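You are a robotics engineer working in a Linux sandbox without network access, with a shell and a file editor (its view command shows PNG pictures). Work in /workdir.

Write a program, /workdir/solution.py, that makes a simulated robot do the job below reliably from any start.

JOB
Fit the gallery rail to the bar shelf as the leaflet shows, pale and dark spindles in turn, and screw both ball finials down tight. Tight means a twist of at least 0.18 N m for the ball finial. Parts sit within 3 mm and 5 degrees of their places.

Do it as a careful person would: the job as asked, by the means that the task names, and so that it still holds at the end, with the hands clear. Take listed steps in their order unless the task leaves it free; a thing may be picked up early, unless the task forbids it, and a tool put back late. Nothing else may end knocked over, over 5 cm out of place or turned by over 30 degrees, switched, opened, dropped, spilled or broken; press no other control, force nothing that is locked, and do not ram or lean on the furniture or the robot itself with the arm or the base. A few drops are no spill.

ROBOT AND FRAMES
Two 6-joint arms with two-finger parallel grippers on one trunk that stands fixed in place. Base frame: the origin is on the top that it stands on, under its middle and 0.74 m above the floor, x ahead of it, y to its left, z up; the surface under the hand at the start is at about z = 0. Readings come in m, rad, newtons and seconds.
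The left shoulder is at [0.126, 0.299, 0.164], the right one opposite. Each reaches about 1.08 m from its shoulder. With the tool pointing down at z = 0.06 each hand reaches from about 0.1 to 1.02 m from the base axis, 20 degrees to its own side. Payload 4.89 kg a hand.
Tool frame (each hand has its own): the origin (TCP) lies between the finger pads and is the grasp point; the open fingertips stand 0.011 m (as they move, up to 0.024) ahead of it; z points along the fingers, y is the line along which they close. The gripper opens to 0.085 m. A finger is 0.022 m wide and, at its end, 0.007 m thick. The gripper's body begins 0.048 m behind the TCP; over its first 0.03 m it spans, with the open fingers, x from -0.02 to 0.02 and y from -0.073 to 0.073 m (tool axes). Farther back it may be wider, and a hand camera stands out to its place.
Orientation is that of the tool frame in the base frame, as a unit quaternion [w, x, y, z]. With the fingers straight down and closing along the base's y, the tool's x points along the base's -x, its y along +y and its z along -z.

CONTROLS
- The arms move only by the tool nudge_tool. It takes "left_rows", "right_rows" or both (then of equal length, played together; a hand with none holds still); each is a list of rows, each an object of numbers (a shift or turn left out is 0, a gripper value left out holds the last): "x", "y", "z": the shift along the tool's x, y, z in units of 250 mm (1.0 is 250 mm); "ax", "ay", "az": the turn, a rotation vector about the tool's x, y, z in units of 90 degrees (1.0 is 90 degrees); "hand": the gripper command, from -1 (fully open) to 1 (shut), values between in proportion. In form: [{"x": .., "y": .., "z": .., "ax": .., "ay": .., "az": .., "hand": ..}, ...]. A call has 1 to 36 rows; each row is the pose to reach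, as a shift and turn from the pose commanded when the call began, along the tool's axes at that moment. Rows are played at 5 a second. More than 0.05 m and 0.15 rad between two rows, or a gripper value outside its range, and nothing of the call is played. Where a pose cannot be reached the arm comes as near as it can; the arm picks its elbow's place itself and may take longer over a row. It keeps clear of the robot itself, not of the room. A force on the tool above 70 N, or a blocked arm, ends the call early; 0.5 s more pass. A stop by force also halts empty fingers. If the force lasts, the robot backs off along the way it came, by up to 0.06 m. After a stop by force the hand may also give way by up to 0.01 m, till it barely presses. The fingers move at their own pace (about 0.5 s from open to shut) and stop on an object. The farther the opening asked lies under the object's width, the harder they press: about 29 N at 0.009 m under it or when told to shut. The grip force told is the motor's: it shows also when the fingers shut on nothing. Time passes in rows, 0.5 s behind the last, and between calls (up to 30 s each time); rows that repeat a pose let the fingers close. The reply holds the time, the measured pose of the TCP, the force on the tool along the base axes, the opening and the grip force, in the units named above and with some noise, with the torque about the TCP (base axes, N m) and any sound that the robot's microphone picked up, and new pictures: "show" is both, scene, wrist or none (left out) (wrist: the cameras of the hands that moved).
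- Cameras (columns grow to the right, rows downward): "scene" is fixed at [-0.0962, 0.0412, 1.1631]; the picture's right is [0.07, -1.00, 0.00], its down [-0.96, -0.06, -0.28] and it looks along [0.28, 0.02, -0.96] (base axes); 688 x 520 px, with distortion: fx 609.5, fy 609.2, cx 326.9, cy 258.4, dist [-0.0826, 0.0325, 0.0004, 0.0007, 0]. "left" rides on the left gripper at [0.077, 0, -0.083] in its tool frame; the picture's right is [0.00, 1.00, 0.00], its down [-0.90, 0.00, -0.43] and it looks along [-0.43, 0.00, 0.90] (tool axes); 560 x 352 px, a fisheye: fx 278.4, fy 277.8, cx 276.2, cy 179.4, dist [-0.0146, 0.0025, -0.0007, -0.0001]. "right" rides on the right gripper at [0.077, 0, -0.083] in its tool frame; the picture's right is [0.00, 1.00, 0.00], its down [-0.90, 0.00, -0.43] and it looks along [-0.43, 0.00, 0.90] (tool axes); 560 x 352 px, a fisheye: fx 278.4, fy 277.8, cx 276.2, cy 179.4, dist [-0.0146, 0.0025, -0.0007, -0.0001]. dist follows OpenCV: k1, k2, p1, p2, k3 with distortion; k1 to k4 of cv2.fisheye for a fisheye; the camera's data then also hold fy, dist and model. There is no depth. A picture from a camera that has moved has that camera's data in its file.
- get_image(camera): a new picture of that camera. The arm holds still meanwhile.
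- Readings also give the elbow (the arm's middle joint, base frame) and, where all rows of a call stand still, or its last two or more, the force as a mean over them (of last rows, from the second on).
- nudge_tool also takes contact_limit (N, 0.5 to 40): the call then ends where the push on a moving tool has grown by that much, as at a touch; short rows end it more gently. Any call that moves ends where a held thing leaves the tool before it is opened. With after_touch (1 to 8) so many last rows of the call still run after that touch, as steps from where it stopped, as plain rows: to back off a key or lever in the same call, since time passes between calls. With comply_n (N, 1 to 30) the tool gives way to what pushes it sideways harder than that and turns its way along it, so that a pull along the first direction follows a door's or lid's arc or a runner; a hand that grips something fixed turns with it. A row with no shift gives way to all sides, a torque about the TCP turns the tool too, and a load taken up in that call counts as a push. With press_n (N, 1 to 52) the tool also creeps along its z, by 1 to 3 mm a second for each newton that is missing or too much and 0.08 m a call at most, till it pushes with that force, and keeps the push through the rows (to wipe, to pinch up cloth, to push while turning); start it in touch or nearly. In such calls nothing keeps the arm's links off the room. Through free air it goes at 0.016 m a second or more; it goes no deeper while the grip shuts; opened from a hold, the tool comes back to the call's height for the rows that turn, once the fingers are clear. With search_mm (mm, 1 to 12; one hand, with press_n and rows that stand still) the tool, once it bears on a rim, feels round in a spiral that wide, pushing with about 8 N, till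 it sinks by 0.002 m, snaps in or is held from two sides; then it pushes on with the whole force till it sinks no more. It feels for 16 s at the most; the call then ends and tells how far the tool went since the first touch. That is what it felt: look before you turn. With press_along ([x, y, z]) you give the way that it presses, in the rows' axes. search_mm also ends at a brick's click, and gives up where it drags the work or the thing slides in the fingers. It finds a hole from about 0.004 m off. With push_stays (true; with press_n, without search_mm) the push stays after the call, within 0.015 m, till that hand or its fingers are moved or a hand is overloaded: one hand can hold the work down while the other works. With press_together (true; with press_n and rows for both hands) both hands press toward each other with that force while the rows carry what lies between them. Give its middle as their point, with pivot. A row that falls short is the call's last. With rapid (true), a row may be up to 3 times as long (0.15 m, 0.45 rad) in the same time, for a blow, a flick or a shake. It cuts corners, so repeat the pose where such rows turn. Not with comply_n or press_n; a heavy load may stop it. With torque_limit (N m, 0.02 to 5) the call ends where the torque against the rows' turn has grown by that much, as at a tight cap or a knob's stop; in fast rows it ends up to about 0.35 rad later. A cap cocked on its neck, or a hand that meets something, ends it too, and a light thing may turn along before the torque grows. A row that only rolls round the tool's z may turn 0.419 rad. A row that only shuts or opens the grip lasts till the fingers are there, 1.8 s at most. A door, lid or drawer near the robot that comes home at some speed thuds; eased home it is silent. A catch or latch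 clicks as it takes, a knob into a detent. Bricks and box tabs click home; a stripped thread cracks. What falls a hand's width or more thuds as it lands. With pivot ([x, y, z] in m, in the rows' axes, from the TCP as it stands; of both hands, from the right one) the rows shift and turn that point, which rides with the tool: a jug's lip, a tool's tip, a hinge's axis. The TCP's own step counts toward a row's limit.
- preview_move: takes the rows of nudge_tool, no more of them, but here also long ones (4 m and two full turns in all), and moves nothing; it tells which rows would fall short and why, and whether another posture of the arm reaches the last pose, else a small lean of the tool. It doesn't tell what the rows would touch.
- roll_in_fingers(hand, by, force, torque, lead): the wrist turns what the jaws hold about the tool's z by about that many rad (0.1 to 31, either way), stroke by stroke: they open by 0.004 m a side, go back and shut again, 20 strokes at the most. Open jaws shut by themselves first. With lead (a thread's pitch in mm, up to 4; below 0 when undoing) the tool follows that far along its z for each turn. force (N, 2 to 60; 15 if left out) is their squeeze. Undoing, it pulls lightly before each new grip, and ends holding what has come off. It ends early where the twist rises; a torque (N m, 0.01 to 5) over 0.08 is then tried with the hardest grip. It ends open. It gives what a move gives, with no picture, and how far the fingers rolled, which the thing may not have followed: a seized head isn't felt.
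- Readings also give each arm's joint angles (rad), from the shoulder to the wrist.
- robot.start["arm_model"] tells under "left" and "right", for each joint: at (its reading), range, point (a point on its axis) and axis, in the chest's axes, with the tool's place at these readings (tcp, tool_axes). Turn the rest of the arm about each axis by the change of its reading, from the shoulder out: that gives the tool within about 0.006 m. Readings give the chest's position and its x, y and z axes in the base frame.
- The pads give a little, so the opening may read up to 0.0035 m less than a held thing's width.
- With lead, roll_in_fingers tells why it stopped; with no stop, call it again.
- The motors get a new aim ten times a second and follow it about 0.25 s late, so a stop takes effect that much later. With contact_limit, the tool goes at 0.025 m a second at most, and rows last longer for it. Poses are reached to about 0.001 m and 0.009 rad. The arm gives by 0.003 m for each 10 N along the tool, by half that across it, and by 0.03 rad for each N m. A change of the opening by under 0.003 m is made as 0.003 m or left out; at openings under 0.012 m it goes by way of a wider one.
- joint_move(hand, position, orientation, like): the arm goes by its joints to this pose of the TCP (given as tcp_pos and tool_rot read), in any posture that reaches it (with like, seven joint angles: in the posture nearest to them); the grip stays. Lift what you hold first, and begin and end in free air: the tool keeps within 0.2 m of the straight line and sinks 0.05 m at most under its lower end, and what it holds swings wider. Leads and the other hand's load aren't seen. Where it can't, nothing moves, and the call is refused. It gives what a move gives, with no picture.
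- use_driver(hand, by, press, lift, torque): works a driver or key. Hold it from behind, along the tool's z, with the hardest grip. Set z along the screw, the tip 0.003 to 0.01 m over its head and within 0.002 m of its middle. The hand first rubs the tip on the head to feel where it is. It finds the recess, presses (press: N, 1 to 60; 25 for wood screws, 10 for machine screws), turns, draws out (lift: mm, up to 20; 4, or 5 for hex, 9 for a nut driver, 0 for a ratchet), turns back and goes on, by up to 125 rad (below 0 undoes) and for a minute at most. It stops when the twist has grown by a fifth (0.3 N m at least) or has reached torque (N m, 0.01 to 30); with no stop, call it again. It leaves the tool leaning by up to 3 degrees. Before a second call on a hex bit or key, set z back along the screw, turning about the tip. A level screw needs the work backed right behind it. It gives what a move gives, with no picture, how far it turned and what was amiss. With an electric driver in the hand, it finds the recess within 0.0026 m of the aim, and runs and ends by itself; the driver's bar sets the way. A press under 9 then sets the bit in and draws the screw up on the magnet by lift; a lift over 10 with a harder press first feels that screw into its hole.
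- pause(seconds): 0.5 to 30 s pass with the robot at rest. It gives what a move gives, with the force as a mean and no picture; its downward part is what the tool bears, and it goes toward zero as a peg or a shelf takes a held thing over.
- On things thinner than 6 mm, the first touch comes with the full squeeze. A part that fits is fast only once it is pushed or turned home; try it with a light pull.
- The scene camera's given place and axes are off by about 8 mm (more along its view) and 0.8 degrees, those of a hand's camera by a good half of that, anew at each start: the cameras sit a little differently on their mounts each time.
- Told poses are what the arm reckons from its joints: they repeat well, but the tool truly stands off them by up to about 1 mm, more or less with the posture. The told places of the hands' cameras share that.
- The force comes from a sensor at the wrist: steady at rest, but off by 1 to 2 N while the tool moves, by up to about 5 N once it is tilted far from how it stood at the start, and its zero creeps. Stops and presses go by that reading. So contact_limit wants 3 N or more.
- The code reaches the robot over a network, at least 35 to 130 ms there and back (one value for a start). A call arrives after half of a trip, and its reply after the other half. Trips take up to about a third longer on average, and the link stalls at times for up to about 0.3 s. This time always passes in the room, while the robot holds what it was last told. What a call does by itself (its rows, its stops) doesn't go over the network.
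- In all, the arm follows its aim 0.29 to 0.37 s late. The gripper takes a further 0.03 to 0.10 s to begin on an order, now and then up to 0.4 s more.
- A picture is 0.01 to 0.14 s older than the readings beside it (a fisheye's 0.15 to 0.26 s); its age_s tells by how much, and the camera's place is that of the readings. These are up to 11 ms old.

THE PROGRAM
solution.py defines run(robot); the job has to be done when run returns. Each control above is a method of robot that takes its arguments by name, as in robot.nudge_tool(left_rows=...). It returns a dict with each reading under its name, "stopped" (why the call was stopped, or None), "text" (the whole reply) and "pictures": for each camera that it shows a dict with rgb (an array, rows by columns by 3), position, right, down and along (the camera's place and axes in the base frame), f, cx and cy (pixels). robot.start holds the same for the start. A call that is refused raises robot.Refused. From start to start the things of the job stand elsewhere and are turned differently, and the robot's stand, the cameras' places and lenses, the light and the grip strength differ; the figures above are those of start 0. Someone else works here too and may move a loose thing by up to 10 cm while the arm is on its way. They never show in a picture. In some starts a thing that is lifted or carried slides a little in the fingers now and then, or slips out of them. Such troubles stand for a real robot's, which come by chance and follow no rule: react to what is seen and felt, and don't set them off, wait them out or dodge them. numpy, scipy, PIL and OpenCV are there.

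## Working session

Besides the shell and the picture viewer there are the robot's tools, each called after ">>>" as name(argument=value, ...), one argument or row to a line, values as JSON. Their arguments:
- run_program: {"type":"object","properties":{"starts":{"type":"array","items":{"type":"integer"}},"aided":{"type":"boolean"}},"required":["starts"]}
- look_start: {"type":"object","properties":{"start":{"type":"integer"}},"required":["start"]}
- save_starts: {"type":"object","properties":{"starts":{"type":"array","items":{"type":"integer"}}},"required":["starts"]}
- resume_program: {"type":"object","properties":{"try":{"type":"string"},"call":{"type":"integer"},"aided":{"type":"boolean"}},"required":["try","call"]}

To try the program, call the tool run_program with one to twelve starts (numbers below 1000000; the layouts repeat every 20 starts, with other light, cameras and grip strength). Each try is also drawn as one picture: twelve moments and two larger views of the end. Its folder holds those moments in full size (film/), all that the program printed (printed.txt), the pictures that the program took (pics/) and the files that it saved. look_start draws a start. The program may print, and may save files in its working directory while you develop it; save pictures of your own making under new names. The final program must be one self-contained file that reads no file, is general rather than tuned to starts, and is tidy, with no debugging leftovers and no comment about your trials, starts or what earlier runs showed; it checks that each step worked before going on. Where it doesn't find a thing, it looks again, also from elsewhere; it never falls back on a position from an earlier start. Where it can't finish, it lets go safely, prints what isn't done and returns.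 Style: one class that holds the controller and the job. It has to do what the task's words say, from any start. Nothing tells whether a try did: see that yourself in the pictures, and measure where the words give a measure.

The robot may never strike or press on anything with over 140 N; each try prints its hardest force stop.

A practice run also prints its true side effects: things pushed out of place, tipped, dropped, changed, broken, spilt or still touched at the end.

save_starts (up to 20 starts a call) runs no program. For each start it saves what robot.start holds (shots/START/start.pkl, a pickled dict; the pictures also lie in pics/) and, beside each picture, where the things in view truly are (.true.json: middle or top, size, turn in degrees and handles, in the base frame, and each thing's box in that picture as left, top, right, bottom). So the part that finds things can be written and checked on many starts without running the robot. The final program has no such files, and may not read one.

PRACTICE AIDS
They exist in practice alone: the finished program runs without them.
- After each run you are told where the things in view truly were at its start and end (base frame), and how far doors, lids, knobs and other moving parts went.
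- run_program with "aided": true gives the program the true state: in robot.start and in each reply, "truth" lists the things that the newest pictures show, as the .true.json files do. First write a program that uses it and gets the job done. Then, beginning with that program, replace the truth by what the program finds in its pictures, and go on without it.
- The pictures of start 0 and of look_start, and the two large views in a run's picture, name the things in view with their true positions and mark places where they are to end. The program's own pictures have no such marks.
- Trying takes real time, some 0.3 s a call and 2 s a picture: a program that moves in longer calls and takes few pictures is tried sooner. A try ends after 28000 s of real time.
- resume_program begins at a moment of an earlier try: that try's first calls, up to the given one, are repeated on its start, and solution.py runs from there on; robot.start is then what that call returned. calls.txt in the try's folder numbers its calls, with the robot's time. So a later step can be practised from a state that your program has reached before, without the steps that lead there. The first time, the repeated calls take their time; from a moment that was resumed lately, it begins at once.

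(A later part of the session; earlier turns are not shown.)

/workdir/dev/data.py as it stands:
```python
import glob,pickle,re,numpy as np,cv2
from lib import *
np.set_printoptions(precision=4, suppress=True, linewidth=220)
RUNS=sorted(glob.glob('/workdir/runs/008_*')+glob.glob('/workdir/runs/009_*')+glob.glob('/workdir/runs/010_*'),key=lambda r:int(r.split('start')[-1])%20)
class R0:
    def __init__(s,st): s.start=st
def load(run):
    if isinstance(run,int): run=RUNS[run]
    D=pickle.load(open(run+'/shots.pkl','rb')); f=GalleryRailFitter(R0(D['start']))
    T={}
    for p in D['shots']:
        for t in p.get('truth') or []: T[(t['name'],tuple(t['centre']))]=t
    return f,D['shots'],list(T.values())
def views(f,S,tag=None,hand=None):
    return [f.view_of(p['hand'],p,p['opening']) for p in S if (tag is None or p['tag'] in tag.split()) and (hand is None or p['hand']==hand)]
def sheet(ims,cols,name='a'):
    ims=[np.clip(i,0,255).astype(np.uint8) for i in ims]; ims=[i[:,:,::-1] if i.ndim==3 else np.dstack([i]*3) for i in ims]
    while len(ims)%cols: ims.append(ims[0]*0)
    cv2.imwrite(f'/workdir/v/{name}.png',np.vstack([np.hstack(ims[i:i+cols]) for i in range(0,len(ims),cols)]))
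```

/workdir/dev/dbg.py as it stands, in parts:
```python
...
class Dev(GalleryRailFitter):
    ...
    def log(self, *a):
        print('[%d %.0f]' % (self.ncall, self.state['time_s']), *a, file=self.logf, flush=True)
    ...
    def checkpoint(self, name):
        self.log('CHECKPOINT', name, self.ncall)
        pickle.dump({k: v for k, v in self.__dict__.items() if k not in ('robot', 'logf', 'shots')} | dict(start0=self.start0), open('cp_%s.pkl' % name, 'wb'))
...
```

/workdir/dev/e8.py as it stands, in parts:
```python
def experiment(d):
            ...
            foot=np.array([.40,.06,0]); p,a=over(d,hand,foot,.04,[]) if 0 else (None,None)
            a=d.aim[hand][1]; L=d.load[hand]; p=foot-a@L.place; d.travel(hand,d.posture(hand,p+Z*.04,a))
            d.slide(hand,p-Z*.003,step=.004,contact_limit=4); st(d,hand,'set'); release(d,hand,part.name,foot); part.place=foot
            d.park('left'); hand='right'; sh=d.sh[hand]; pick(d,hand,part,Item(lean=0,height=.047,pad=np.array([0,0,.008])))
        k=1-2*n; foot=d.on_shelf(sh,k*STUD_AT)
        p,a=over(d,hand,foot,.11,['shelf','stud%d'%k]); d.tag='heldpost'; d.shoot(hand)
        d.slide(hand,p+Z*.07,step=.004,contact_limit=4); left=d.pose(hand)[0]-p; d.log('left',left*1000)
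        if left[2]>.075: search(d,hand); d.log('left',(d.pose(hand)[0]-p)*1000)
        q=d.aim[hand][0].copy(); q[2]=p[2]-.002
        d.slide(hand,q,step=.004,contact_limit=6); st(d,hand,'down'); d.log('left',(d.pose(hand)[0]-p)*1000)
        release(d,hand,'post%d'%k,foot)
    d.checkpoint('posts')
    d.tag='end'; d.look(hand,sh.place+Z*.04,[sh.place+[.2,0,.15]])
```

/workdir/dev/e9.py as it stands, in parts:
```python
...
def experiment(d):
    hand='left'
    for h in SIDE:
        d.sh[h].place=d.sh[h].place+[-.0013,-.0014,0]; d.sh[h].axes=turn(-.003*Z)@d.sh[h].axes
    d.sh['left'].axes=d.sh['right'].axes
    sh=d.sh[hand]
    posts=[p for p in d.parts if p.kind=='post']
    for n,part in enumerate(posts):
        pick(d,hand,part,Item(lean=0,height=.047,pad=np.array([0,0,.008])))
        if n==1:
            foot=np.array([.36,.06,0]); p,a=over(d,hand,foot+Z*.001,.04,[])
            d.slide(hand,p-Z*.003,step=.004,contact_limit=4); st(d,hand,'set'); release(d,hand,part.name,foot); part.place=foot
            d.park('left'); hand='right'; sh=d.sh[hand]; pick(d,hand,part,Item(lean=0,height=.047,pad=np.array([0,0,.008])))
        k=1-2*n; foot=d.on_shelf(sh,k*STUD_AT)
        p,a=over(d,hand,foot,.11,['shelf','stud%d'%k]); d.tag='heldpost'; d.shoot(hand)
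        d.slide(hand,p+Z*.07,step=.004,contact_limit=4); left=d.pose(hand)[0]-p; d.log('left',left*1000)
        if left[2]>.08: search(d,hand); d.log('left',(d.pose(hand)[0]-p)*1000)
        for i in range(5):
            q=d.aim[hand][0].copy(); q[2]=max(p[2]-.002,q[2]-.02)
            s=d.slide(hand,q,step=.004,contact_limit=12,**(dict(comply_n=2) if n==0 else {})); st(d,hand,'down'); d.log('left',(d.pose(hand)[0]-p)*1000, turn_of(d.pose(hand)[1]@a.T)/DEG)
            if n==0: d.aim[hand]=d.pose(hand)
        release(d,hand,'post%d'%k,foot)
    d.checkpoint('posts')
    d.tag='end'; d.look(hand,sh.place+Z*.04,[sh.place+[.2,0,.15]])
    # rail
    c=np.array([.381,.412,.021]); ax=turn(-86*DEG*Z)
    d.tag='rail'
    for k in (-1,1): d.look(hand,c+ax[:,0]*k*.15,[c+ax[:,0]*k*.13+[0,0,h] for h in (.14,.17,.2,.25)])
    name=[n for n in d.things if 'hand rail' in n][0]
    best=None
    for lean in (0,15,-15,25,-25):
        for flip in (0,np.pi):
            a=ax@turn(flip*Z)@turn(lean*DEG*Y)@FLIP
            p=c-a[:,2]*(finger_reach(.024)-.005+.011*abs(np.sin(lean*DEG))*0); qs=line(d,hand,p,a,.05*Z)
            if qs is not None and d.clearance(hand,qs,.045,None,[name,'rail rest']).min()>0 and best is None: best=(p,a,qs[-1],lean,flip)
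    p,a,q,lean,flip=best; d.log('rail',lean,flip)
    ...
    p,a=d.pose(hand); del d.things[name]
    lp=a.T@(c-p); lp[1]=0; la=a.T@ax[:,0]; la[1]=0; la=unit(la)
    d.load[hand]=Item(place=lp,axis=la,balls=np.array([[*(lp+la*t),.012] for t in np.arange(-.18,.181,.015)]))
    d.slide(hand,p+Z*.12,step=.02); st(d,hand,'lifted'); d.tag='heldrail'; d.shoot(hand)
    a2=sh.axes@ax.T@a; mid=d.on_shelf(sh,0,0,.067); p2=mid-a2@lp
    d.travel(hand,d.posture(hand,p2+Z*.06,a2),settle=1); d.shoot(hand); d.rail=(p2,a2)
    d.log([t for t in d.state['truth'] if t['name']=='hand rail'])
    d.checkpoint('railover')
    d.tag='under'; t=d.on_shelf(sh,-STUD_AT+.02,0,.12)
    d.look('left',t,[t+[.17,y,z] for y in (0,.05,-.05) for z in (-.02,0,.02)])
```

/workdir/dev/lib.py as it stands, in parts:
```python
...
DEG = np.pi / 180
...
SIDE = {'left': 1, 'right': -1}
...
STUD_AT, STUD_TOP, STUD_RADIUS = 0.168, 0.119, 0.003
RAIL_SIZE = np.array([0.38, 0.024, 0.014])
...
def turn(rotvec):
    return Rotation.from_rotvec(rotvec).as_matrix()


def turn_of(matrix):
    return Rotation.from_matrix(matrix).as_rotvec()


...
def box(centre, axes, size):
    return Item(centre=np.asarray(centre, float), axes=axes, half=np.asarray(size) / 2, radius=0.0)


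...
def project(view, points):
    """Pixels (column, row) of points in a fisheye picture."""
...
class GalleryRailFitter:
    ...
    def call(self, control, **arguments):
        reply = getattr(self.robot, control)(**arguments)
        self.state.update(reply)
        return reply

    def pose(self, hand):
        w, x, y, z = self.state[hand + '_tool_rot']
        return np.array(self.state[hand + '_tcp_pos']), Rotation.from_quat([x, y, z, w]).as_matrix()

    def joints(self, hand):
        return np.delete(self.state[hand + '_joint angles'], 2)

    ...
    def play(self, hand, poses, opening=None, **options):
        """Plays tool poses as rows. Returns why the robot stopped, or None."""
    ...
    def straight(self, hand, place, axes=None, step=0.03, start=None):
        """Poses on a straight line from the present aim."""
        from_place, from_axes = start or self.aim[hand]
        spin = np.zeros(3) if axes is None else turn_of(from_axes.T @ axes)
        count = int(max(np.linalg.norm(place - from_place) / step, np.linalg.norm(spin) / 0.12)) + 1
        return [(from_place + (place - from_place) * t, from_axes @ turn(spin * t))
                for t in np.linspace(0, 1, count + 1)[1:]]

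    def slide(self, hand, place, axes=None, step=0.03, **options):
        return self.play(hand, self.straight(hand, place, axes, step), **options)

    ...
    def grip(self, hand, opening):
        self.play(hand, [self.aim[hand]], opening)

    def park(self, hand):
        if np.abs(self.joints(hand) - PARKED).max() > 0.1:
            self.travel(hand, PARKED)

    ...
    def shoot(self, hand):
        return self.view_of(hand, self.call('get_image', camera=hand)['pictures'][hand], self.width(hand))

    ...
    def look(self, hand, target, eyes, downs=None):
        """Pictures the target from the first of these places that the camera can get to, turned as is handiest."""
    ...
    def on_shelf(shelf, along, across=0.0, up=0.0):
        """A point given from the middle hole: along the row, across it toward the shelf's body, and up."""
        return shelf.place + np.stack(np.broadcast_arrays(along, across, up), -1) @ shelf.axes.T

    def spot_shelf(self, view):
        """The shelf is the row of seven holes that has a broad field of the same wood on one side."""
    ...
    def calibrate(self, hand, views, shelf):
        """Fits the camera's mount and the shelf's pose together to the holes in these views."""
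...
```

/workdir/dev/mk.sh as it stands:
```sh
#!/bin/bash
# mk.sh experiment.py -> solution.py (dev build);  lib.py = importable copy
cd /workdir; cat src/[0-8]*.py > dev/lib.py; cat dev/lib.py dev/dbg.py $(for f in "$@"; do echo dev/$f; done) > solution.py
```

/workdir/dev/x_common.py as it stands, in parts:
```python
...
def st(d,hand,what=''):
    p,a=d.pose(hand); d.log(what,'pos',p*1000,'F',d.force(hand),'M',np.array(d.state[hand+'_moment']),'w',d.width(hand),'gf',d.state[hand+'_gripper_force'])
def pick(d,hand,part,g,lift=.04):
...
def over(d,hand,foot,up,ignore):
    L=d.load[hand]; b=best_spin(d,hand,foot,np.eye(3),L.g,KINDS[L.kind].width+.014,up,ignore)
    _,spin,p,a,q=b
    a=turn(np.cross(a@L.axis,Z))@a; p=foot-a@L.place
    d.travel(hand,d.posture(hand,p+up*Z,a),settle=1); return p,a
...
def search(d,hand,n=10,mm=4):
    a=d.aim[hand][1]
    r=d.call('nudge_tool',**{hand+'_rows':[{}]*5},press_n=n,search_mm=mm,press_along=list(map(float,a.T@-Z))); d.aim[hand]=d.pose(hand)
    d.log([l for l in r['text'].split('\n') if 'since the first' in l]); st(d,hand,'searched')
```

```bash
cd /workdir; cat runs/013_start9/log.txt | cut -c1-170
```

```text
[116 290] gripped pos [ 269.3 -181.9   65.1] F [-0.6  0.2  1.2] M [ 0.02 -0.09  0.01] w 0.0221 gf 39.2
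[117 291] lifted pos [ 269.2 -181.8  104.9] F [-0.3  0.3  0. ] M [-0.03 -0.04 -0.02] w 0.0221 gf 38.7
[120 296] STOPPED nudge_tool stopped in row 9 (left hand): the force on the tool changed by as much as was asked; the commanded pose now lies on the row's line, as far al
[120 296] left [-0.5564 -1.9455 84.4411]
[121 306] ['the left tool went since the first touch: [-0.0001, 0.0015, -0.0804]']
[121 306] searched pos [152.8 -79.5  94.8] F [-0.2  0.2  0.1] M [-0.02 -0.02  0.01] w 0.0221 gf 38.5
[121 306] left [-0.6564 -0.5455  4.1411]
[122 308] down pos [152.8 -79.6  90.1] F [-0.8  0.8  3.9] M [ 0.03 -0.03  0.  ] w 0.0221 gf 39.0
[122 308] left [-0.6564 -0.6455 -0.5589] [-0.047   0.2293  0.046 ]
[123 309] down pos [152.8 -79.6  90.1] F [-1.   1.   5.8] M [ 0.07 -0.04  0.  ] w 0.0221 gf 39.1
[123 309] left [-0.6564 -0.6455 -0.5589] [-0.047   0.2293  0.046 ]
[124 310] down pos [152.8 -79.6  90.1] F [-0.6  2.5 10.5] M [0.1  0.1  0.01] w 0.0221 gf 39.2
[124 310] left [-0.6564 -0.6455 -0.5589] [-0.047   0.2293  0.046 ]
[125 311] down pos [152.8 -79.7  90.1] F [-2.   3.3 13.8] M [ 0.13  0.08 -0.02] w 0.0221 gf 38.5
[125 311] left [-0.6564 -0.7455 -0.5589] [-0.047   0.2293  0.046 ]
[126 312] down pos [152.8 -79.8  90.1] F [ 0.3  4.6 17.9] M [-0.03 -0.02 -0.01] w 0.0221 gf 38.5
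[126 312] left [-0.6564 -0.8455 -0.5589] [-0.1379  0.1596  0.0462]
[131 320] gripped pos [ 258.5 -267.    64.1] F [-0.1 -0.3  1.2] M [ 0.03 -0.02  0.  ] w 0.0227 gf 38.7
[132 322] lifted pos [ 258.7 -267.4  103.9] F [-0.3  0.2 -0.6] M [-0.01 -0.04 -0.02] w 0.0227 gf 39.0
[134 332] STOPPED nudge_tool stopped in row 11 (left hand): the force on the tool changed by as much as was asked; the commanded pose now lies on the row's line, as far a
[134 332] set pos [359.5  59.9  55. ] F [-0.1  0.1  0.6] M [-0.01 -0.01  0.01] w 0.0227 gf 38.6
[137 340] Traceback (most recent call last):
  File "solution.py", line 622, in run
    try: experiment(d)
         ~~~~~~~~~~^^^
  File "solution.py", line 717, in experiment
    p,a=over(d,hand,foot,.11,['shelf','stud%d'%k]); d.tag='heldpost'; d.shoot(hand)
        ~~~~^^^^^^^^^^^^^^^^^^^^^^^^^^^^^^^^^^^^^^
  File "solution.py", line 689, in over
    L=d.load[hand]; b=best_spin(d,hand,foot,np.eye(3),L.g,KINDS[L.kind].width+.014,up,ignore)
                                                      ^^^
AttributeError: 'NoneType' object has no attribute 'g'

[137 340] real 68.05716037750244
```

```bash
cd /workdir/dev; cat > t.py <<'E'
from data import *
ims=[]
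for n,tag,i in ((0,'over',0),(0,'parts',1),(3,'parts',2),(7,'over',1),(12,'parts',1),(17,'parts',2)):
    f,S,T=load(n); t=[t for t in T if 'leaflet' in t['name']][0]; print(t['centre'],t['size'],t['yaw'])
    for hand in SIDE: f.calibrate(hand,views(f,S,'over cal',hand),f.spot_shelf(views(f,S,'over',hand)[0]))
    v=views(f,S,tag)[i]; im=v.rgb.astype(np.uint8).copy(); ax=turn(t['yaw']*DEG*Z); c=np.array(t['centre'])*[1,1,0]
    for s in(-1,1):
        for a,b in (([s*.21,-.0965,0],[s*.21,0,.265]),([s*.21,.0965,0],[s*.21,0,.265]),([-.21,s*.0965,0],[.21,s*.0965,0]),([-.21,0,.265],[.21,0,.265])):
            cv2.polylines(im,[project(v,c+np.linspace(a,b,20)@ax.T).astype(np.int32)],False,(255,0,0),1)
    ims.append(im)
sheet(ims,3)
E
python t.py
```

```text
[0.507, -0.291, 0.133] [0.42, 0.193, 0.265] -87.0
[0.507, -0.291, 0.133] [0.42, 0.193, 0.265] -87.0
[0.509, -0.282, 0.133] [0.42, 0.193, 0.265] -91.0
[0.508, -0.276, 0.133] [0.42, 0.193, 0.265] -93.0
[0.561, -0.247, 0.133] [0.42, 0.193, 0.265] -92.0
[0.548, -0.309, 0.133] [0.42, 0.193, 0.265] -88.0
```

View /workdir/v/a.png

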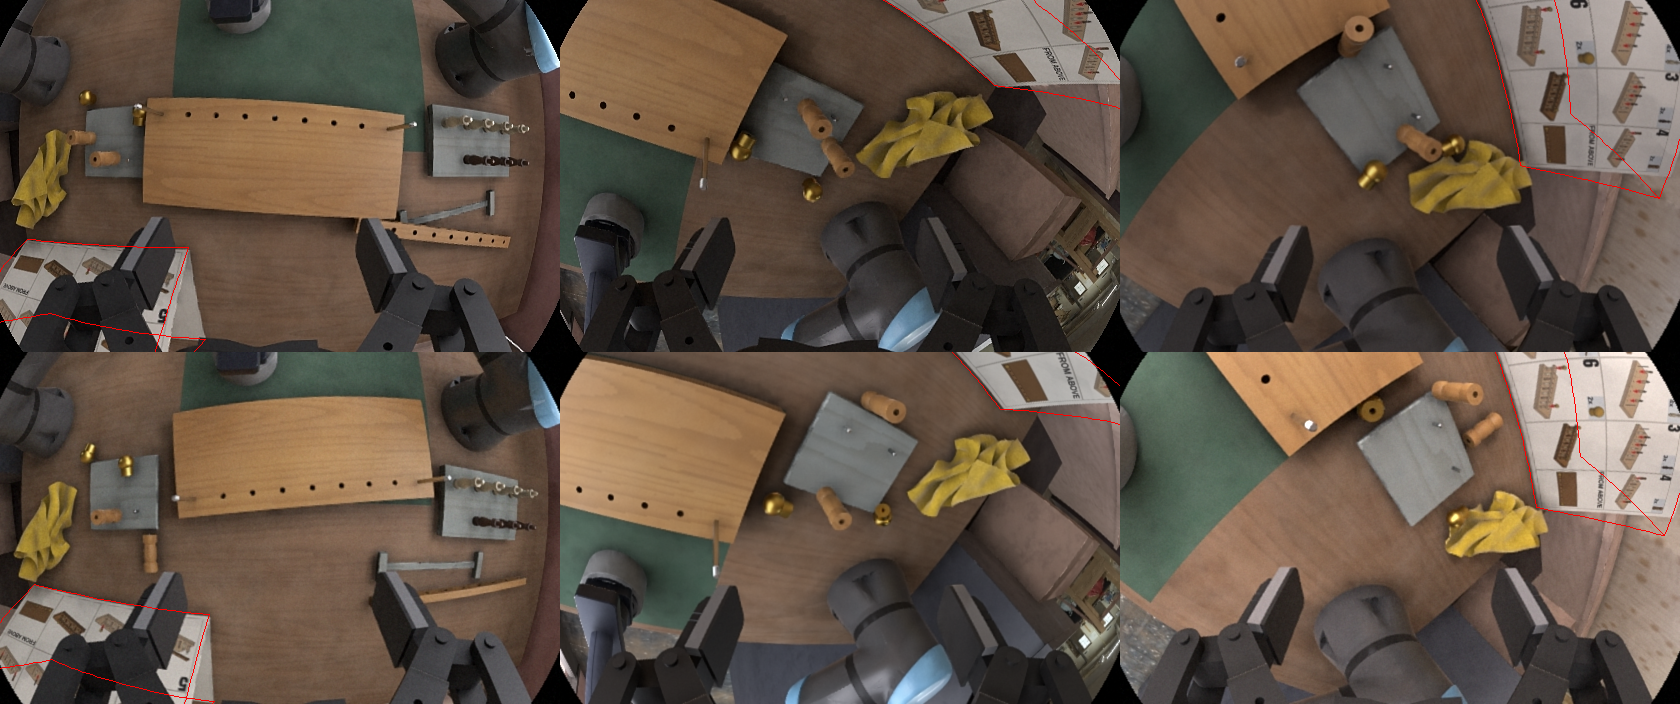

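```bash
cd /workdir; python - <<'E'
s=open('dev/e9.py').read()
s=s.replace("    hand='left'\n","""    hand='left'
    ax=turn(-2*DEG*Z)@turn(21*DEG*Y); d.things['leaflet']=[box(np.array([.406,-.275,0])+ax@[.08,0,.143],ax,[.16,.42,.286])]
""",1)
s=s.replace("for i in range(5):","for i in range(1):").replace("q[2]=max(p[2]-.002,q[2]-.02)","q[2]=p[2]-.002").replace("**(dict(comply_n=2) if n==0 else {})","comply_n=2").replace("if n==0: d.aim","d.aim")
open('dev/e9.py','w').write(s)
E
dev/mk.sh x_common.py e9.py
```

```text
(no output)
```

>>> resume_program(
  try="012_start9",
  call=113,
  aided=true,
)

```text
start 9: the program ran to its end; ended at 381 s after 44 calls; force stops 0; side effects: gr rail is still touched; picture: runs/014_start9/film.png
truly, at the start (base frame, m): bar shelf middle [0.205, 0.094, 0.06], turned -88.0 degrees; pale spindle middle [0.19, 0.49, 0.053], turned -90.0 degrees; dark spindle middle [0.25, 0.49, 0.053], turned -90.0 degrees; pale spindle middle [0.19, 0.44, 0.053], turned -90.0 degrees; dark spindle middle [0.25, 0.44, 0.053], turned -90.0 degrees; pale spindle middle [0.19, 0.39, 0.053], turned -90.0 degrees; dark spindle middle [0.25, 0.39, 0.053], turned -90.0 degrees; pale spindle middle [0.19, 0.34, 0.053], turned -90.0 degrees; end post middle [0.27, -0.18, 0.039], turned 9.0 degrees; end post middle [0.259, -0.267, 0.039], turned -94.0 degrees; hand rail middle [0.381, 0.412, 0.021], turned -86.0 degrees; ball finial middle [0.171, -0.155, 0.022], turned 130.0 degrees; ball finial middle [0.293, -0.143, 0.017], turned -11.0 degrees; gallery rail leaflet middle [0.503, -0.275, 0.133], turned -92.0 degrees; rail rest middle [0.381, 0.412, 0.007], turned -86.0 degrees
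truly, at the end (base frame, m): bar shelf middle [0.204, 0.092, 0.06], turned -88.0 degrees; pale spindle middle [0.152, -0.036, 0.066], turned 21.0 degrees; dark spindle middle [0.151, 0.006, 0.066], turned 45.0 degrees; pale spindle middle [0.15, 0.048, 0.066], turned -15.0 degrees; dark spindle middle [0.148, 0.09, 0.066], turned 30.0 degrees; pale spindle middle [0.147, 0.132, 0.066], turned 165.0 degrees; dark spindle middle [0.146, 0.174, 0.066], turned -75.0 degrees; pale spindle middle [0.145, 0.217, 0.066], turned -121.0 degrees; end post middle [0.153, -0.077, 0.064], turned 72.0 degrees; end post middle [0.145, 0.258, 0.064], turned -84.0 degrees; hand rail middle [0.149, 0.091, 0.16], turned -88.0 degrees; ball finial middle [0.171, -0.155, 0.022], turned 130.0 degrees; ball finial middle [0.293, -0.143, 0.017], turned -11.0 degrees; peg board middle [0.215, -0.209, 0.012], turned -86.0 degrees; spindle block middle [0.22, 0.415, 0.011], turned -90.0 degrees; rail rest middle [0.381, 0.412, 0.007], turned -86.0 degrees
EXC
```

```bash
cd /workdir; cat runs/014_start9/log.txt | cut -c1-170
```

```text
[116 290] gripped pos [ 269.3 -181.8   65.3] F [-0.4 -0.2  0.4] M [ 0.01 -0.08  0.01] w 0.0224 gf 39.2
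[117 291] lifted pos [ 269.2 -181.8  104.9] F [-0.1  0.2 -0.6] M [-0.03 -0.01 -0.01] w 0.0224 gf 38.7
[120 297] STOPPED nudge_tool stopped in row 10 (left hand): the force on the tool changed by as much as was asked; the commanded pose now lies on the row's line, as far a
[120 297] left [-0.836  -1.5155 83.5494]
[121 301] STOPPED nudge_tool stopped in row 5 (left hand): it sank and bears again, or is held from two sides; the commanded pose is now the measured one
[121 301] ['the left tool went since the first touch: [-0.0002, -0.0001, -0.0112]']
[121 301] searched pos [152.7 -80.1 163.2] F [-0.1 -0.2  0.4] M [ 0.02 -0.01  0.01] w 0.0224 gf 38.6
[121 301] left [-0.936  -1.8155 72.3494]
[122 305] down pos [153.  -79.6  90.1] F [-0.7  0.7  1.4] M [ 0.01 -0.08  0.01] w 0.0221 gf 38.9
[122 305] left [-0.636  -1.3155 -0.7506] [0.1302 0.276  0.0457]
[127 313] gripped pos [ 258.9 -267.3   64. ] F [-0.8 -0.1  0.7] M [ 0.04 -0.1   0.  ] w 0.0227 gf 38.7
[128 315] lifted pos [ 258.6 -267.2  104.3] F [ 0.  -0.5 -0.2] M [ 0.08  0.02 -0.01] w 0.0227 gf 39.0
[130 321] STOPPED nudge_tool stopped in row 11 (left hand): the force on the tool changed by as much as was asked; the commanded pose now lies on the row's line, as far a
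[130 321] set pos [360.   59.3  54.9] F [0.1 0.7 1. ] M [-0.07  0.01  0.01] w 0.0227 gf 38.5
[136 338] gripped pos [360.4  58.4  54.4] F [ 0.6 -0.6 -0.3] M [0.06 0.11 0.02] w 0.0224 gf 39.1
[137 340] lifted pos [360.1  58.6  94.2] F [ 0.  -0.4 -1.2] M [ 0.06 -0.01 -0.02] w 0.0224 gf 38.4
[140 346] STOPPED nudge_tool stopped in row 11 (right hand): the force on the tool changed by as much as was asked; the commanded pose now lies on the row's line, as far 
[140 346] left [ 0.2755 -0.5983 74.5167]
[141 348] STOPPED nudge_tool stopped in row 4 (right hand): the force on the tool changed by as much as was asked; the commanded pose now lies on the row's line, as far a
[141 348] down pos [143.8 258.4 162.4] F [ 0.6 -0.6  1.2] M [0.12 0.07 0.01] w 0.0224 gf 38.7
[141 348] left [ 0.2755 -0.4983 74.5167] [-0.1993  0.22   -0.114 ]
[143 350] CHECKPOINT posts 143
[149 364] rail 0 0
[152 371] gripped pos [381.3 411.8  40.1] F [ 0.  -0.8 -0.4] M [0.13 0.02 0.02] w 0.0241 gf 38.7
[153 373] lifted pos [381.4 411.4 160.3] F [ 0.5 -0.6 -1.1] M [ 0.09  0.08 -0.02] w 0.0241 gf 37.9
[156 377] [{'name': 'hand rail', 'centre': [0.149, 0.091, 0.16], 'size': [0.38, 0.024, 0.014], 'yaw': -88.0, 'tilt': 0, 'foot_top_z': [0.153, 0.168]}]
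[156 377] CHECKPOINT railover 156
[157 381] Traceback (most recent call last):
  File "solution.py", line 622, in run
    try: experiment(d)
         ~~~~~~~~~~^^^
  File "solution.py", line 750, in experiment
    d.look('left',t,[t+[.17,y,z] for y in (0,.05,-.05) for z in (-.02,0,.02)])
    ~~~~~~^^^^^^^^^^^^^^^^^^^^^^^^^^^^^^^^^^^^^^^^^^^^^^^^^^^^^^^^^^^^^^^^^^^^
  File "solution.py", line 530, in look
    self.travel(hand, q, settle=2)
    ~~~~~~~~~~~^^^^^^^^^^^^^^^^^^^
  File "solution.py", line 466, in travel
    raise Unfinished(f'the {hand} arm did not arrive ({stopped})')
<run_path>.Unfinished: the left arm did not arrive (None)

[157 381] real 109.68481874465942
```

```bash
cd /workdir/dev; tail -3 ../runs/014_start9/calls.txt | cut -c1-300; cat > t.py <<'E'
from data import *
f,S,T=load('/workdir/runs/014_start9')
sheet([p['rgb'] for p in S if p['tag'] in ('end','rail','heldrail')]+[cv2.resize(cv2.imread(sorted(glob.glob('/workdir/runs/014_start9/film/*'))[-1])[:,:,::-1],(560,352))],3)
E
python t.py
```

```text
155 376.9 s nudge_tool
156 377.0 s get_image
157 381.2 s nudge_tool
```

View /workdir/v/a.png

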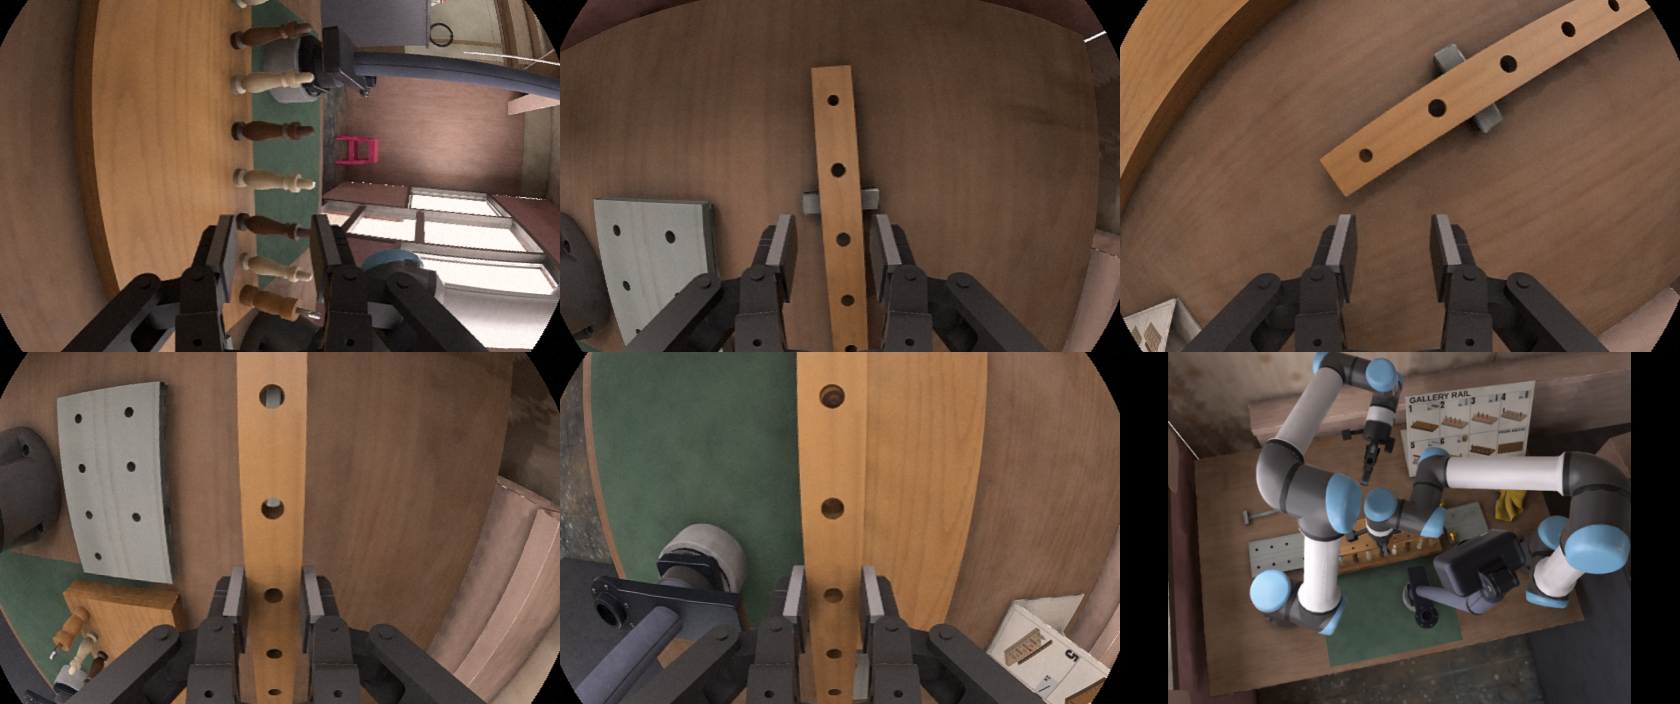

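```bash
cd /workdir; cat > dev/e10.py <<'E'
RESUME='014_start9/cp_railover.pkl'
def experiment(d):
    hand='right'; p,a=d.rail; sh=d.sh[hand]
    def tr():
        d.tag='r'; d.shoot(hand); d.log([(t['centre'],t['yaw'],t['tilt'],t['foot_top_z']) for t in d.state['truth'] if t['name']=='hand rail'])
    def where(w): st(d,hand,w); d.log('left',(d.pose(hand)[0]-p)*1000, turn_of(d.pose(hand)[1]@a.T)/DEG); tr()
    for off,yaw in (((0,0),0),((2,0),0),((0,2),0),((0,0),.5),((0,0),1),((1,0),0),((-1,0),0),((0,-1),0),((0,0),-.5)):
        o=np.array([*off,0])/1000; a2=turn(yaw*DEG*Z)@a
        d.log('--- off',off,yaw)
        d.play(hand,d.straight(hand,p+o+Z*.032,a2)+[(p+o+Z*.032,a2)]*2)
        d.slide(hand,p+o-Z*.002,step=.004,contact_limit=5); where('down')
        d.slide(hand,d.aim[hand][0]*[1,1,0]+Z*(p[2]+.032),step=.008)
E
dev/mk.sh x_common.py e10.py
```

```text
(no output)
```

>>> resume_program(
  try="014_start9",
  call=156,
  aided=true,
)

```text
start 9: the program ran to its end; ended at 440 s after 40 calls; force stops 0; side effects: none; picture: runs/015_start9/film.png
truly, at the start (base frame, m): bar shelf middle [0.205, 0.094, 0.06], turned -88.0 degrees; pale spindle middle [0.19, 0.49, 0.053], turned -90.0 degrees; dark spindle middle [0.25, 0.49, 0.053], turned -90.0 degrees; pale spindle middle [0.19, 0.44, 0.053], turned -90.0 degrees; dark spindle middle [0.25, 0.44, 0.053], turned -90.0 degrees; pale spindle middle [0.19, 0.39, 0.053], turned -90.0 degrees; dark spindle middle [0.25, 0.39, 0.053], turned -90.0 degrees; pale spindle middle [0.19, 0.34, 0.053], turned -90.0 degrees; end post middle [0.27, -0.18, 0.039], turned 9.0 degrees; end post middle [0.259, -0.267, 0.039], turned -94.0 degrees; hand rail middle [0.381, 0.412, 0.021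], turned -86.0 degrees; ball finial middle [0.171, -0.155, 0.022], turned 130.0 degrees; ball finial middle [0.293, -0.143, 0.017], turned -11.0 degrees; gallery rail leaflet middle [0.503, -0.275, 0.133], turned -92.0 degrees; rail rest middle [0.381, 0.412, 0.007], turned -86.0 degrees
truly, at the end (base frame, m): bar shelf middle [0.204, 0.092, 0.06], turned -89.0 degrees; pale spindle middle [0.152, -0.036, 0.066], turned 21.0 degrees; dark spindle middle [0.151, 0.006, 0.066], turned 45.0 degrees; pale spindle middle [0.15, 0.048, 0.066], turned -15.0 degrees; dark spindle middle [0.149, 0.091, 0.066], turned 30.0 degrees; pale spindle middle [0.147, 0.132, 0.066], turned 164.0 degrees; dark spindle middle [0.146, 0.175, 0.066], turned -75.0 degrees; pale spindle middle [0.145, 0.217, 0.066], turned -121.0 degrees; end post middle [0.153, -0.077, 0.064], turned 74.0 degrees; end post middle [0.259, -0.267, 0.039], turned -94.0 degrees; hand rail middle [0.381, 0.412, 0.021], turned -86.0 degrees; ball finial middle [0.171, -0.155, 0.022], turned 130.0 degrees; ball finial middle [0.293, -0.143, 0.017], turned -11.0 degrees; peg board middle [0.215, -0.209, 0.012], turned -86.0 degrees; spindle block middle [0.22, 0.415, 0.011], turned -90.0 degrees; rail rest middle [0.381, 0.412, 0.007], turned -86.0 degrees
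```

```bash
cd /workdir; grep -v STOPPED runs/015_start9/log.txt | cut -c1-170
```

```text
[156 357] --- off (0, 0) 0
[162 395] down pos [145.2  87.  130.9] F [0.9 0.  0.7] M [-0.02  0.15  0.04] w 0.0 gf 31.5
[162 395] left [-3.3374 -3.3759 11.3015] [ 10.2201  -3.5043 101.719 ]
[163 395] [([0.381, 0.412, 0.021], -86.0, 0, [0.014, 0.028])]
[164 397] --- off (2, 0) 0
[166 403] down pos [150.3  90.1 130.7] F [ 0.5 -1.   1.6] M [0.14 0.11 0.02] w 0.0 gf 32.0
[166 403] left [ 1.7626 -0.2759 11.1015] [0.2364 0.2466 0.0078]
[167 403] [([0.381, 0.412, 0.021], -86.0, 0, [0.014, 0.028])]
[168 405] --- off (0, 2) 0
[170 408] down pos [148.5  92.3 130.6] F [ 0.5 -0.6  0.9] M [0.06 0.1  0.  ] w 0.0 gf 28.8
[170 408] left [-0.0374  1.9241 11.0015] [-0.325  -0.1665  0.0086]
[171 408] [([0.381, 0.412, 0.021], -86.0, 0, [0.014, 0.028])]
[172 410] --- off (0, 0) 0.5
[174 413] down pos [148.1  90.2 130.8] F [ 0.2 -0.5  1.4] M [0.08 0.06 0.  ] w 0.0 gf 28.6
[174 413] left [-0.4374 -0.1759 11.2015] [0.2371 0.2465 0.4939]
[175 413] [([0.381, 0.412, 0.021], -86.0, 0, [0.014, 0.028])]
[176 415] --- off (0, 0) 1
[178 418] down pos [149.2  90.4 130.7] F [-0.3 -1.   1.2] M [ 0.14 -0.01  0.01] w 0.0 gf 29.3
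[178 418] left [ 0.6626  0.0241 11.1015] [-0.3236 -0.1665  0.9807]
[179 418] [([0.381, 0.412, 0.021], -86.0, 0, [0.014, 0.028])]
[180 420] --- off (1, 0) 0
[182 424] down pos [149.1  90.5 130.7] F [-0.2 -0.3  1. ] M [0.03 0.   0.03] w 0.0 gf 29.1
[182 424] left [ 0.5626  0.1241 11.1015] [0.2364 0.2466 0.0078]
[183 424] [([0.381, 0.412, 0.021], -86.0, 0, [0.014, 0.028])]
[184 425] --- off (-1, 0) 0
[186 429] down pos [147.9  90.7 130.7] F [ 0.2 -1.1  1.5] M [0.14 0.07 0.01] w 0.0 gf 28.8
[186 429] left [-0.6374  0.3241 11.1015] [ 0.1634 -0.3218  0.0079]
[187 429] [([0.381, 0.412, 0.021], -86.0, 0, [0.014, 0.028])]
[188 430] --- off (0, -1) 0
[190 434] down pos [148.6  89.  130.4] F [ 0.2 -0.6  1.1] M [0.09 0.04 0.02] w 0.0 gf 28.9
[190 434] left [ 0.0626 -1.3759 10.8015] [-0.1698  0.3219  0.0084]
[191 434] [([0.381, 0.412, 0.021], -86.0, 0, [0.014, 0.028])]
[192 435] --- off (0, 0) -0.5
[194 439] down pos [148.   90.8 130.8] F [ 0.3 -0.9  0.8] M [0.1  0.06 0.01] w 0.0 gf 28.7
[194 439] left [-0.5374  0.4241 11.2015] [ 0.2426 -0.2396 -0.4784]
[195 439] [([0.381, 0.412, 0.021], -86.0, 0, [0.014, 0.028])]
[196 440] real 101.93426275253296
```

```bash
cd /workdir; python - <<'E'
s=open('dev/e9.py').read()
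s=s[:s.index("    d.tag='under'")]
s=s.replace("""        for i in range(1):""","""        if .06<d.pose(hand)[0][2]-p[2]<.08: search(d,hand,10,2); d.log('left',(d.pose(hand)[0]-p)*1000)
        for i in range(1):""")
s=s.replace("    d.tag='end'; d.look(hand,sh.place+Z*.04,[sh.place+[.2,0,.15]])\n","").replace("    for k in (-1,1): d.look(hand,c+ax","    for k in (): d.look(hand,c+ax")
t=open('dev/e10.py').read()
s+=t[t.index("    hand='right'"):]
open('dev/e11.py','w').write(s)
E
dev/mk.sh x_common.py e11.py
```

```text
(no output)
```

>>> resume_program(
  try="012_start9",
  call=113,
  aided=true,
)

```text
start 9: the program ran to its end; ended at 429 s after 75 calls; force stops 0; side effects: gr rail is still touched; picture: runs/016_start9/film.png
truly, at the start (base frame, m): bar shelf middle [0.205, 0.094, 0.06], turned -88.0 degrees; pale spindle middle [0.19, 0.49, 0.053], turned -90.0 degrees; dark spindle middle [0.25, 0.49, 0.053], turned -90.0 degrees; pale spindle middle [0.19, 0.44, 0.053], turned -90.0 degrees; dark spindle middle [0.25, 0.44, 0.053], turned -90.0 degrees; pale spindle middle [0.19, 0.39, 0.053], turned -90.0 degrees; dark spindle middle [0.25, 0.39, 0.053], turned -90.0 degrees; pale spindle middle [0.19, 0.34, 0.053], turned -90.0 degrees; end post middle [0.27, -0.18, 0.039], turned 9.0 degrees; end post middle [0.259, -0.267, 0.039], turned -94.0 degrees; hand rail middle [0.381, 0.412, 0.021], turned -86.0 degrees; ball finial middle [0.171, -0.155, 0.022], turned 130.0 degrees; ball finial middle [0.293, -0.143, 0.017], turned -11.0 degrees; gallery rail leaflet middle [0.503, -0.275, 0.133], turned -92.0 degrees; rail rest middle [0.381, 0.412, 0.007], turned -86.0 degrees
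truly, at the end (base frame, m): bar shelf middle [0.203, 0.092, 0.06], turned -88.0 degrees; pale spindle middle [0.152, -0.036, 0.066], turned 21.0 degrees; dark spindle middle [0.15, 0.007, 0.066], turned 53.0 degrees; pale spindle middle [0.15, 0.048, 0.066], turned -15.0 degrees; dark spindle middle [0.148, 0.09, 0.066], turned 30.0 degrees; pale spindle middle [0.147, 0.132, 0.066], turned 165.0 degrees; dark spindle middle [0.147, 0.174, 0.066], turned -75.0 degrees; pale spindle middle [0.145, 0.217, 0.066], turned -122.0 degrees; end post middle [0.153, -0.078, 0.064], turned 73.0 degrees; end post middle [0.144, 0.258, 0.064], turned -66.0 degrees; hand rail middle [0.148, 0.091, 0.134], turned -89.0 degrees; ball finial middle [0.171, -0.155, 0.022], turned 130.0 degrees; ball finial middle [0.293, -0.143, 0.017], turned -11.0 degrees; peg board middle [0.215, -0.209, 0.012], turned -86.0 degrees; spindle block middle [0.22, 0.415, 0.011], turned -90.0 degrees; rail rest middle [0.381, 0.412, 0.007], turned -86.0 degrees
```

```bash
cd /workdir; grep -v -e STOPPED -e gripped -e lifted runs/016_start9/log.txt | cut -c1-170
```

```text
[120 297] left [-0.936  -1.5155 83.4494]
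[121 310] ['the left tool went since the first touch: [-0.0003, 0.0008, -0.0697]']
[121 310] searched pos [152.6 -79.   94.5] F [0.  0.5 0.4] M [ 0.04 -0.01  0.  ] w 0.0221 gf 38.6
[121 310] left [-1.036  -0.7155  3.6494]
[122 311] down pos [152.5 -79.1  90.2] F [-0.6  0.4  3. ] M [ 0.03 -0.04  0.01] w 0.0221 gf 38.3
[122 311] left [-1.136  -0.8155 -0.6506] [-1.4977  0.3269  0.0465]
[130 326] set pos [360.2  59.8  53.7] F [-0.3 -0.2  1.4] M [ 0.02 -0.04  0.01] w 0.0227 gf 38.6
[140 351] left [ 0.2213 -0.8006 85.3053]
[141 355] ['the right tool went since the first touch: [0.0004, 0.0005, -0.0111]']
[141 355] searched pos [144.4 258.4 162. ] F [ 0.5 -0.2  0.8] M [0.12 0.07 0.  ] w 0.0221 gf 38.9
[141 355] left [ 0.8213 -0.7006 74.3053]
[142 363] ['the right tool went since the first touch: [0.0001, 0.0006, -0.074]']
[142 363] searched pos [144.3 259.3  88.1] F [ 0.1 -0.6  0.8] M [ 0.17 -0.01  0.01] w 0.0221 gf 39.6
[142 363] left [0.7213 0.1994 0.4053]
[143 364] down pos [144.3 259.4  88.1] F [ 0.  -2.1  5.1] M [0.13 0.06 0.02] w 0.0221 gf 39.1
[143 364] left [0.7213 0.2994 0.4053] [-0.2808  0.1035 -0.2054]
[145 367] CHECKPOINT posts 145
[145 367] rail 0 0
[152 383] [{'name': 'hand rail', 'centre': [0.149, 0.09, 0.158], 'size': [0.38, 0.024, 0.014], 'yaw': -88.0, 'tilt': 0, 'foot_top_z': [0.151, 0.166]}]
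[152 383] CHECKPOINT railover 152
[152 383] --- off (0, 0) 0
[154 386] down pos [148.4  90.3 131.6] F [ 0.6 -0.4  1.5] M [ 0.12  0.09 -0.03] w 0.0241 gf 38.4
[154 386] left [-0.0794 -0.2222 14.1022] [ 0.0798  0.0822 -0.0756]
[155 386] [([0.149, 0.091, 0.115], -88.0, 0, [0.108, 0.122])]
[156 388] --- off (2, 0) 0
[158 391] down pos [150.5  90.9 137. ] F [ 0.2 -0.6  0.4] M [ 0.16  0.06 -0.02] w 0.0241 gf 38.9
[158 391] left [ 2.0206  0.3778 19.5022] [-0.5683  0.0726  0.2485]
[159 391] [([0.151, 0.091, 0.121], -88.0, 2, [0.107, 0.134])]
[160 392] --- off (0, 2) 0
[162 395] down pos [148.4  92.2 142.7] F [0.3 0.5 0.6] M [-0.08  0.05 -0.02] w 0.0241 gf 38.6
[162 395] left [-0.0794  1.6778 25.2022] [ 1.0545 -0.0654  0.0864]
[163 395] [([0.149, 0.093, 0.126], -88.0, 0, [0.119, 0.133])]
[164 396] --- off (0, 0) 0.5
[166 400] down pos [149.2  90.9 130.6] F [0.4 0.  0.9] M [0.11 0.08 0.02] w 0.0241 gf 38.8
[166 400] left [ 0.7206  0.3778 13.1022] [-0.9674 -0.3385  0.0864]
[167 400] [([0.149, 0.091, 0.114], -88.0, 4, [0.093, 0.135])]
[168 401] --- off (0, 0) 1
[170 404] down pos [148.4  90.2 131.3] F [ 1.1 -1.4  0.2] M [ 0.24  0.1  -0.08] w 0.0241 gf 38.6
[170 404] left [-0.0794 -0.3222 13.8022] [0.8078 0.174  0.5725]
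[171 404] [([0.148, 0.091, 0.115], -88.0, 0, [0.107, 0.122])]
[172 406] --- off (1, 0) 0
[174 410] down pos [148.8  90.5 124.7] F [0.4 0.2 0.5] M [0.   0.08 0.01] w 0.0241 gf 38.7
[174 410] left [ 0.3206 -0.0222  7.2022] [-0.5659 -0.0894  0.5725]
[175 410] [([0.149, 0.091, 0.108], -88.0, 2, [0.094, 0.123])]
[176 412] --- off (-1, 0) 0
[178 416] down pos [148.   90.6 117.2] F [ 0.8 -1.9  3.8] M [ 0.37  0.1  -0.05] w 0.0241 gf 38.8
[178 416] left [-0.4794  0.0778 -0.2978] [ 0.6458  0.1716 -0.0756]
[179 416] [([0.148, 0.091, 0.101], -88.0, 0, [0.094, 0.108])]
[180 418] --- off (0, -1) 0
[182 422] down pos [148.5  89.7 117. ] F [-0.2 -0.8  1. ] M [ 0.27 -0.01 -0.01] w 0.0241 gf 38.9
[182 422] left [ 0.0206 -0.8222 -0.4978] [0.6458 0.1716 0.0864]
[183 422] [([0.149, 0.09, 0.101], -88.0, 0, [0.094, 0.108])]
[184 424] --- off (0, 0) -0.5
[186 427] down pos [148.4  90.8 130.9] F [ 0.7 -1.2  0.8] M [0.39 0.09 0.02] w 0.0241 gf 39.1
[186 427] left [-0.0794  0.2778 13.4022] [ 0.0822 -0.0798 -0.3997]
[187 427] [([0.148, 0.091, 0.115], -89.0, 0, [0.108, 0.122])]
[188 429] real 239.12222266197205
```

```bash
cd /workdir; python - <<'E'
s=open('dev/e11.py').read()
s=s[:s.index("    for off,yaw in")]
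s+='''    def wiggle(n):
        p0,a0=d.aim[hand]
        ps=[(p0+np.array([x,y,0])*.001,turn(w*.5*DEG*Z)@a0) for x,y,w in ((0,0,0),(1,0,0),(0,1,0),(-1,0,0),(0,-1,0),(0,0,1),(1,0,1),(-1,0,1),(0,0,-1),(1,0,-1),(-1,0,-1),(0,0,0)) for _ in range(2)]
        d.play(hand,ps,press_n=n,press_along=list(map(float,a0.T@-Z)))
    for i,(off,yaw) in enumerate((((1,0),0),((0,0),.5),((1,1),-.5),((2,0),0),((1,0),0),((0,0),.5),((1,1),-.5),((0,0),0))):
        o=np.array([*off,0])/1000; a2=turn(yaw*DEG*Z)@a
        d.log('--- off',off,yaw)
        if i: d.slide(hand,d.aim[hand][0]*[1,1,0]+Z*(p[2]+.032),step=.008)
        d.play(hand,d.straight(hand,p+o+Z*.032,a2)+[(p+o+Z*.032,a2)]*2)
        d.slide(hand,p+o-Z*.002,step=.004,contact_limit=5); where('down')
        for k in range(2):
            if d.pose(hand)[0][2]-p[2]>.002:
                search(d,hand,10,2) if i<4 else wiggle(8)
                where('after')
    d.grip(hand,.04); d.load[hand]=None; d.slide(hand,d.aim[hand][0]+Z*.06); tr()
    d.things['rail']=[box(d.on_shelf(sh,0,0,.067),sh.axes,RAIL_SIZE)]
    d.checkpoint('rail')
    d.park('right'); hand='left'; sh=d.sh[hand]
    part=[p for p in d.parts if p.kind=='finial' and p.tilt==0][0]
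    pick(d,hand,part,Item(lean=0,height=.021,pad=np.array([0,0,.014])))
    foot=d.on_shelf(sh,STUD_AT,0,.074)+[-.0005,-.0005,0]
    p,a=over(d,hand,foot,.03,['rail','stud1','post1']); 
    def tr():
        d.tag='f'; d.shoot(hand); d.log([(t['centre'],t['yaw'],t['tilt']) for t in d.state['truth'] if 'finial' in t['name'] and t['centre'][2]>.1], d.joints(hand)[5])
    tr(); d.slide(hand,p,step=.004,contact_limit=4); where('down')
    if d.pose(hand)[0][2]-p[2]>.0102: search(d,hand,8,3); where('searched')
    for k in range(3):
        r=d.call('roll_in_fingers',hand=hand,by=6.28,lead=1.0,torque=.25); d.aim[hand]=d.pose(hand)
        d.log([l for l in r['text'].split('\\n') if not l.startswith(('left_','right_','chest','time'))]); where('rolled')
'''
open('dev/e12.py','w').write(s)
E
dev/mk.sh x_common.py e12.py
```

```text
(no output)
```

>>> resume_program(
  try="012_start9",
  call=113,
  aided=true,
)

```text
start 9: the program ran to its end; ended at 628 s after 122 calls; force stops 0; side effects: none; picture: runs/017_start9/film.png
truly, at the start (base frame, m): bar shelf middle [0.205, 0.094, 0.06], turned -88.0 degrees; pale spindle middle [0.19, 0.49, 0.053], turned -90.0 degrees; dark spindle middle [0.25, 0.49, 0.053], turned -90.0 degrees; pale spindle middle [0.19, 0.44, 0.053], turned -90.0 degrees; dark spindle middle [0.25, 0.44, 0.053], turned -90.0 degrees; pale spindle middle [0.19, 0.39, 0.053], turned -90.0 degrees; dark spindle middle [0.25, 0.39, 0.053], turned -90.0 degrees; pale spindle middle [0.19, 0.34, 0.053], turned -90.0 degrees; end post middle [0.27, -0.18, 0.039], turned 9.0 degrees; end post middle [0.259, -0.267, 0.039], turned -94.0 degrees; hand rail middle [0.381, 0.412, 0.021], turned -86.0 degrees; ball finial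 middle [0.171, -0.155, 0.022], turned 130.0 degrees; ball finial middle [0.293, -0.143, 0.017], turned -11.0 degrees; gallery rail leaflet middle [0.503, -0.275, 0.133], turned -92.0 degrees; rail rest middle [0.381, 0.412, 0.007], turned -86.0 degrees
truly, at the end (base frame, m): bar shelf middle [0.203, 0.091, 0.06], turned -89.0 degrees; pale spindle middle [0.15, -0.036, 0.066], turned 20.0 degrees; dark spindle middle [0.15, 0.006, 0.066], turned 45.0 degrees; pale spindle middle [0.149, 0.048, 0.066], turned -15.0 degrees; dark spindle middle [0.148, 0.09, 0.066], turned 30.0 degrees; pale spindle middle [0.147, 0.132, 0.066], turned 165.0 degrees; dark spindle middle [0.146, 0.175, 0.066], turned -76.0 degrees; pale spindle middle [0.145, 0.216, 0.066], turned -123.0 degrees; end post middle [0.151, -0.077, 0.064], turned 72.0 degrees; end post middle [0.145, 0.258, 0.064], turned -49.0 degrees; hand rail middle [0.148, 0.091, 0.101], turned -89.0 degrees; ball finial middle [0.171, -0.155, 0.022], turned 130.0 degrees; ball finial middle [0.151, -0.078, 0.128], turned -37.0 degrees; peg board middle [0.215, -0.209, 0.012], turned -86.0 degrees; yellow duster middle [0.306, -0.41, 0.023], its own corners [[0.299, -0.472, 0.001], [0.39, -0.487, 0.001], [0.306, -0.361, 0.044], [0.216, -0.341, 0.001]], 22% lying open; gallery rail leaflet middle [0.503, -0.275, 0.133], turned -92.0 degrees
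```

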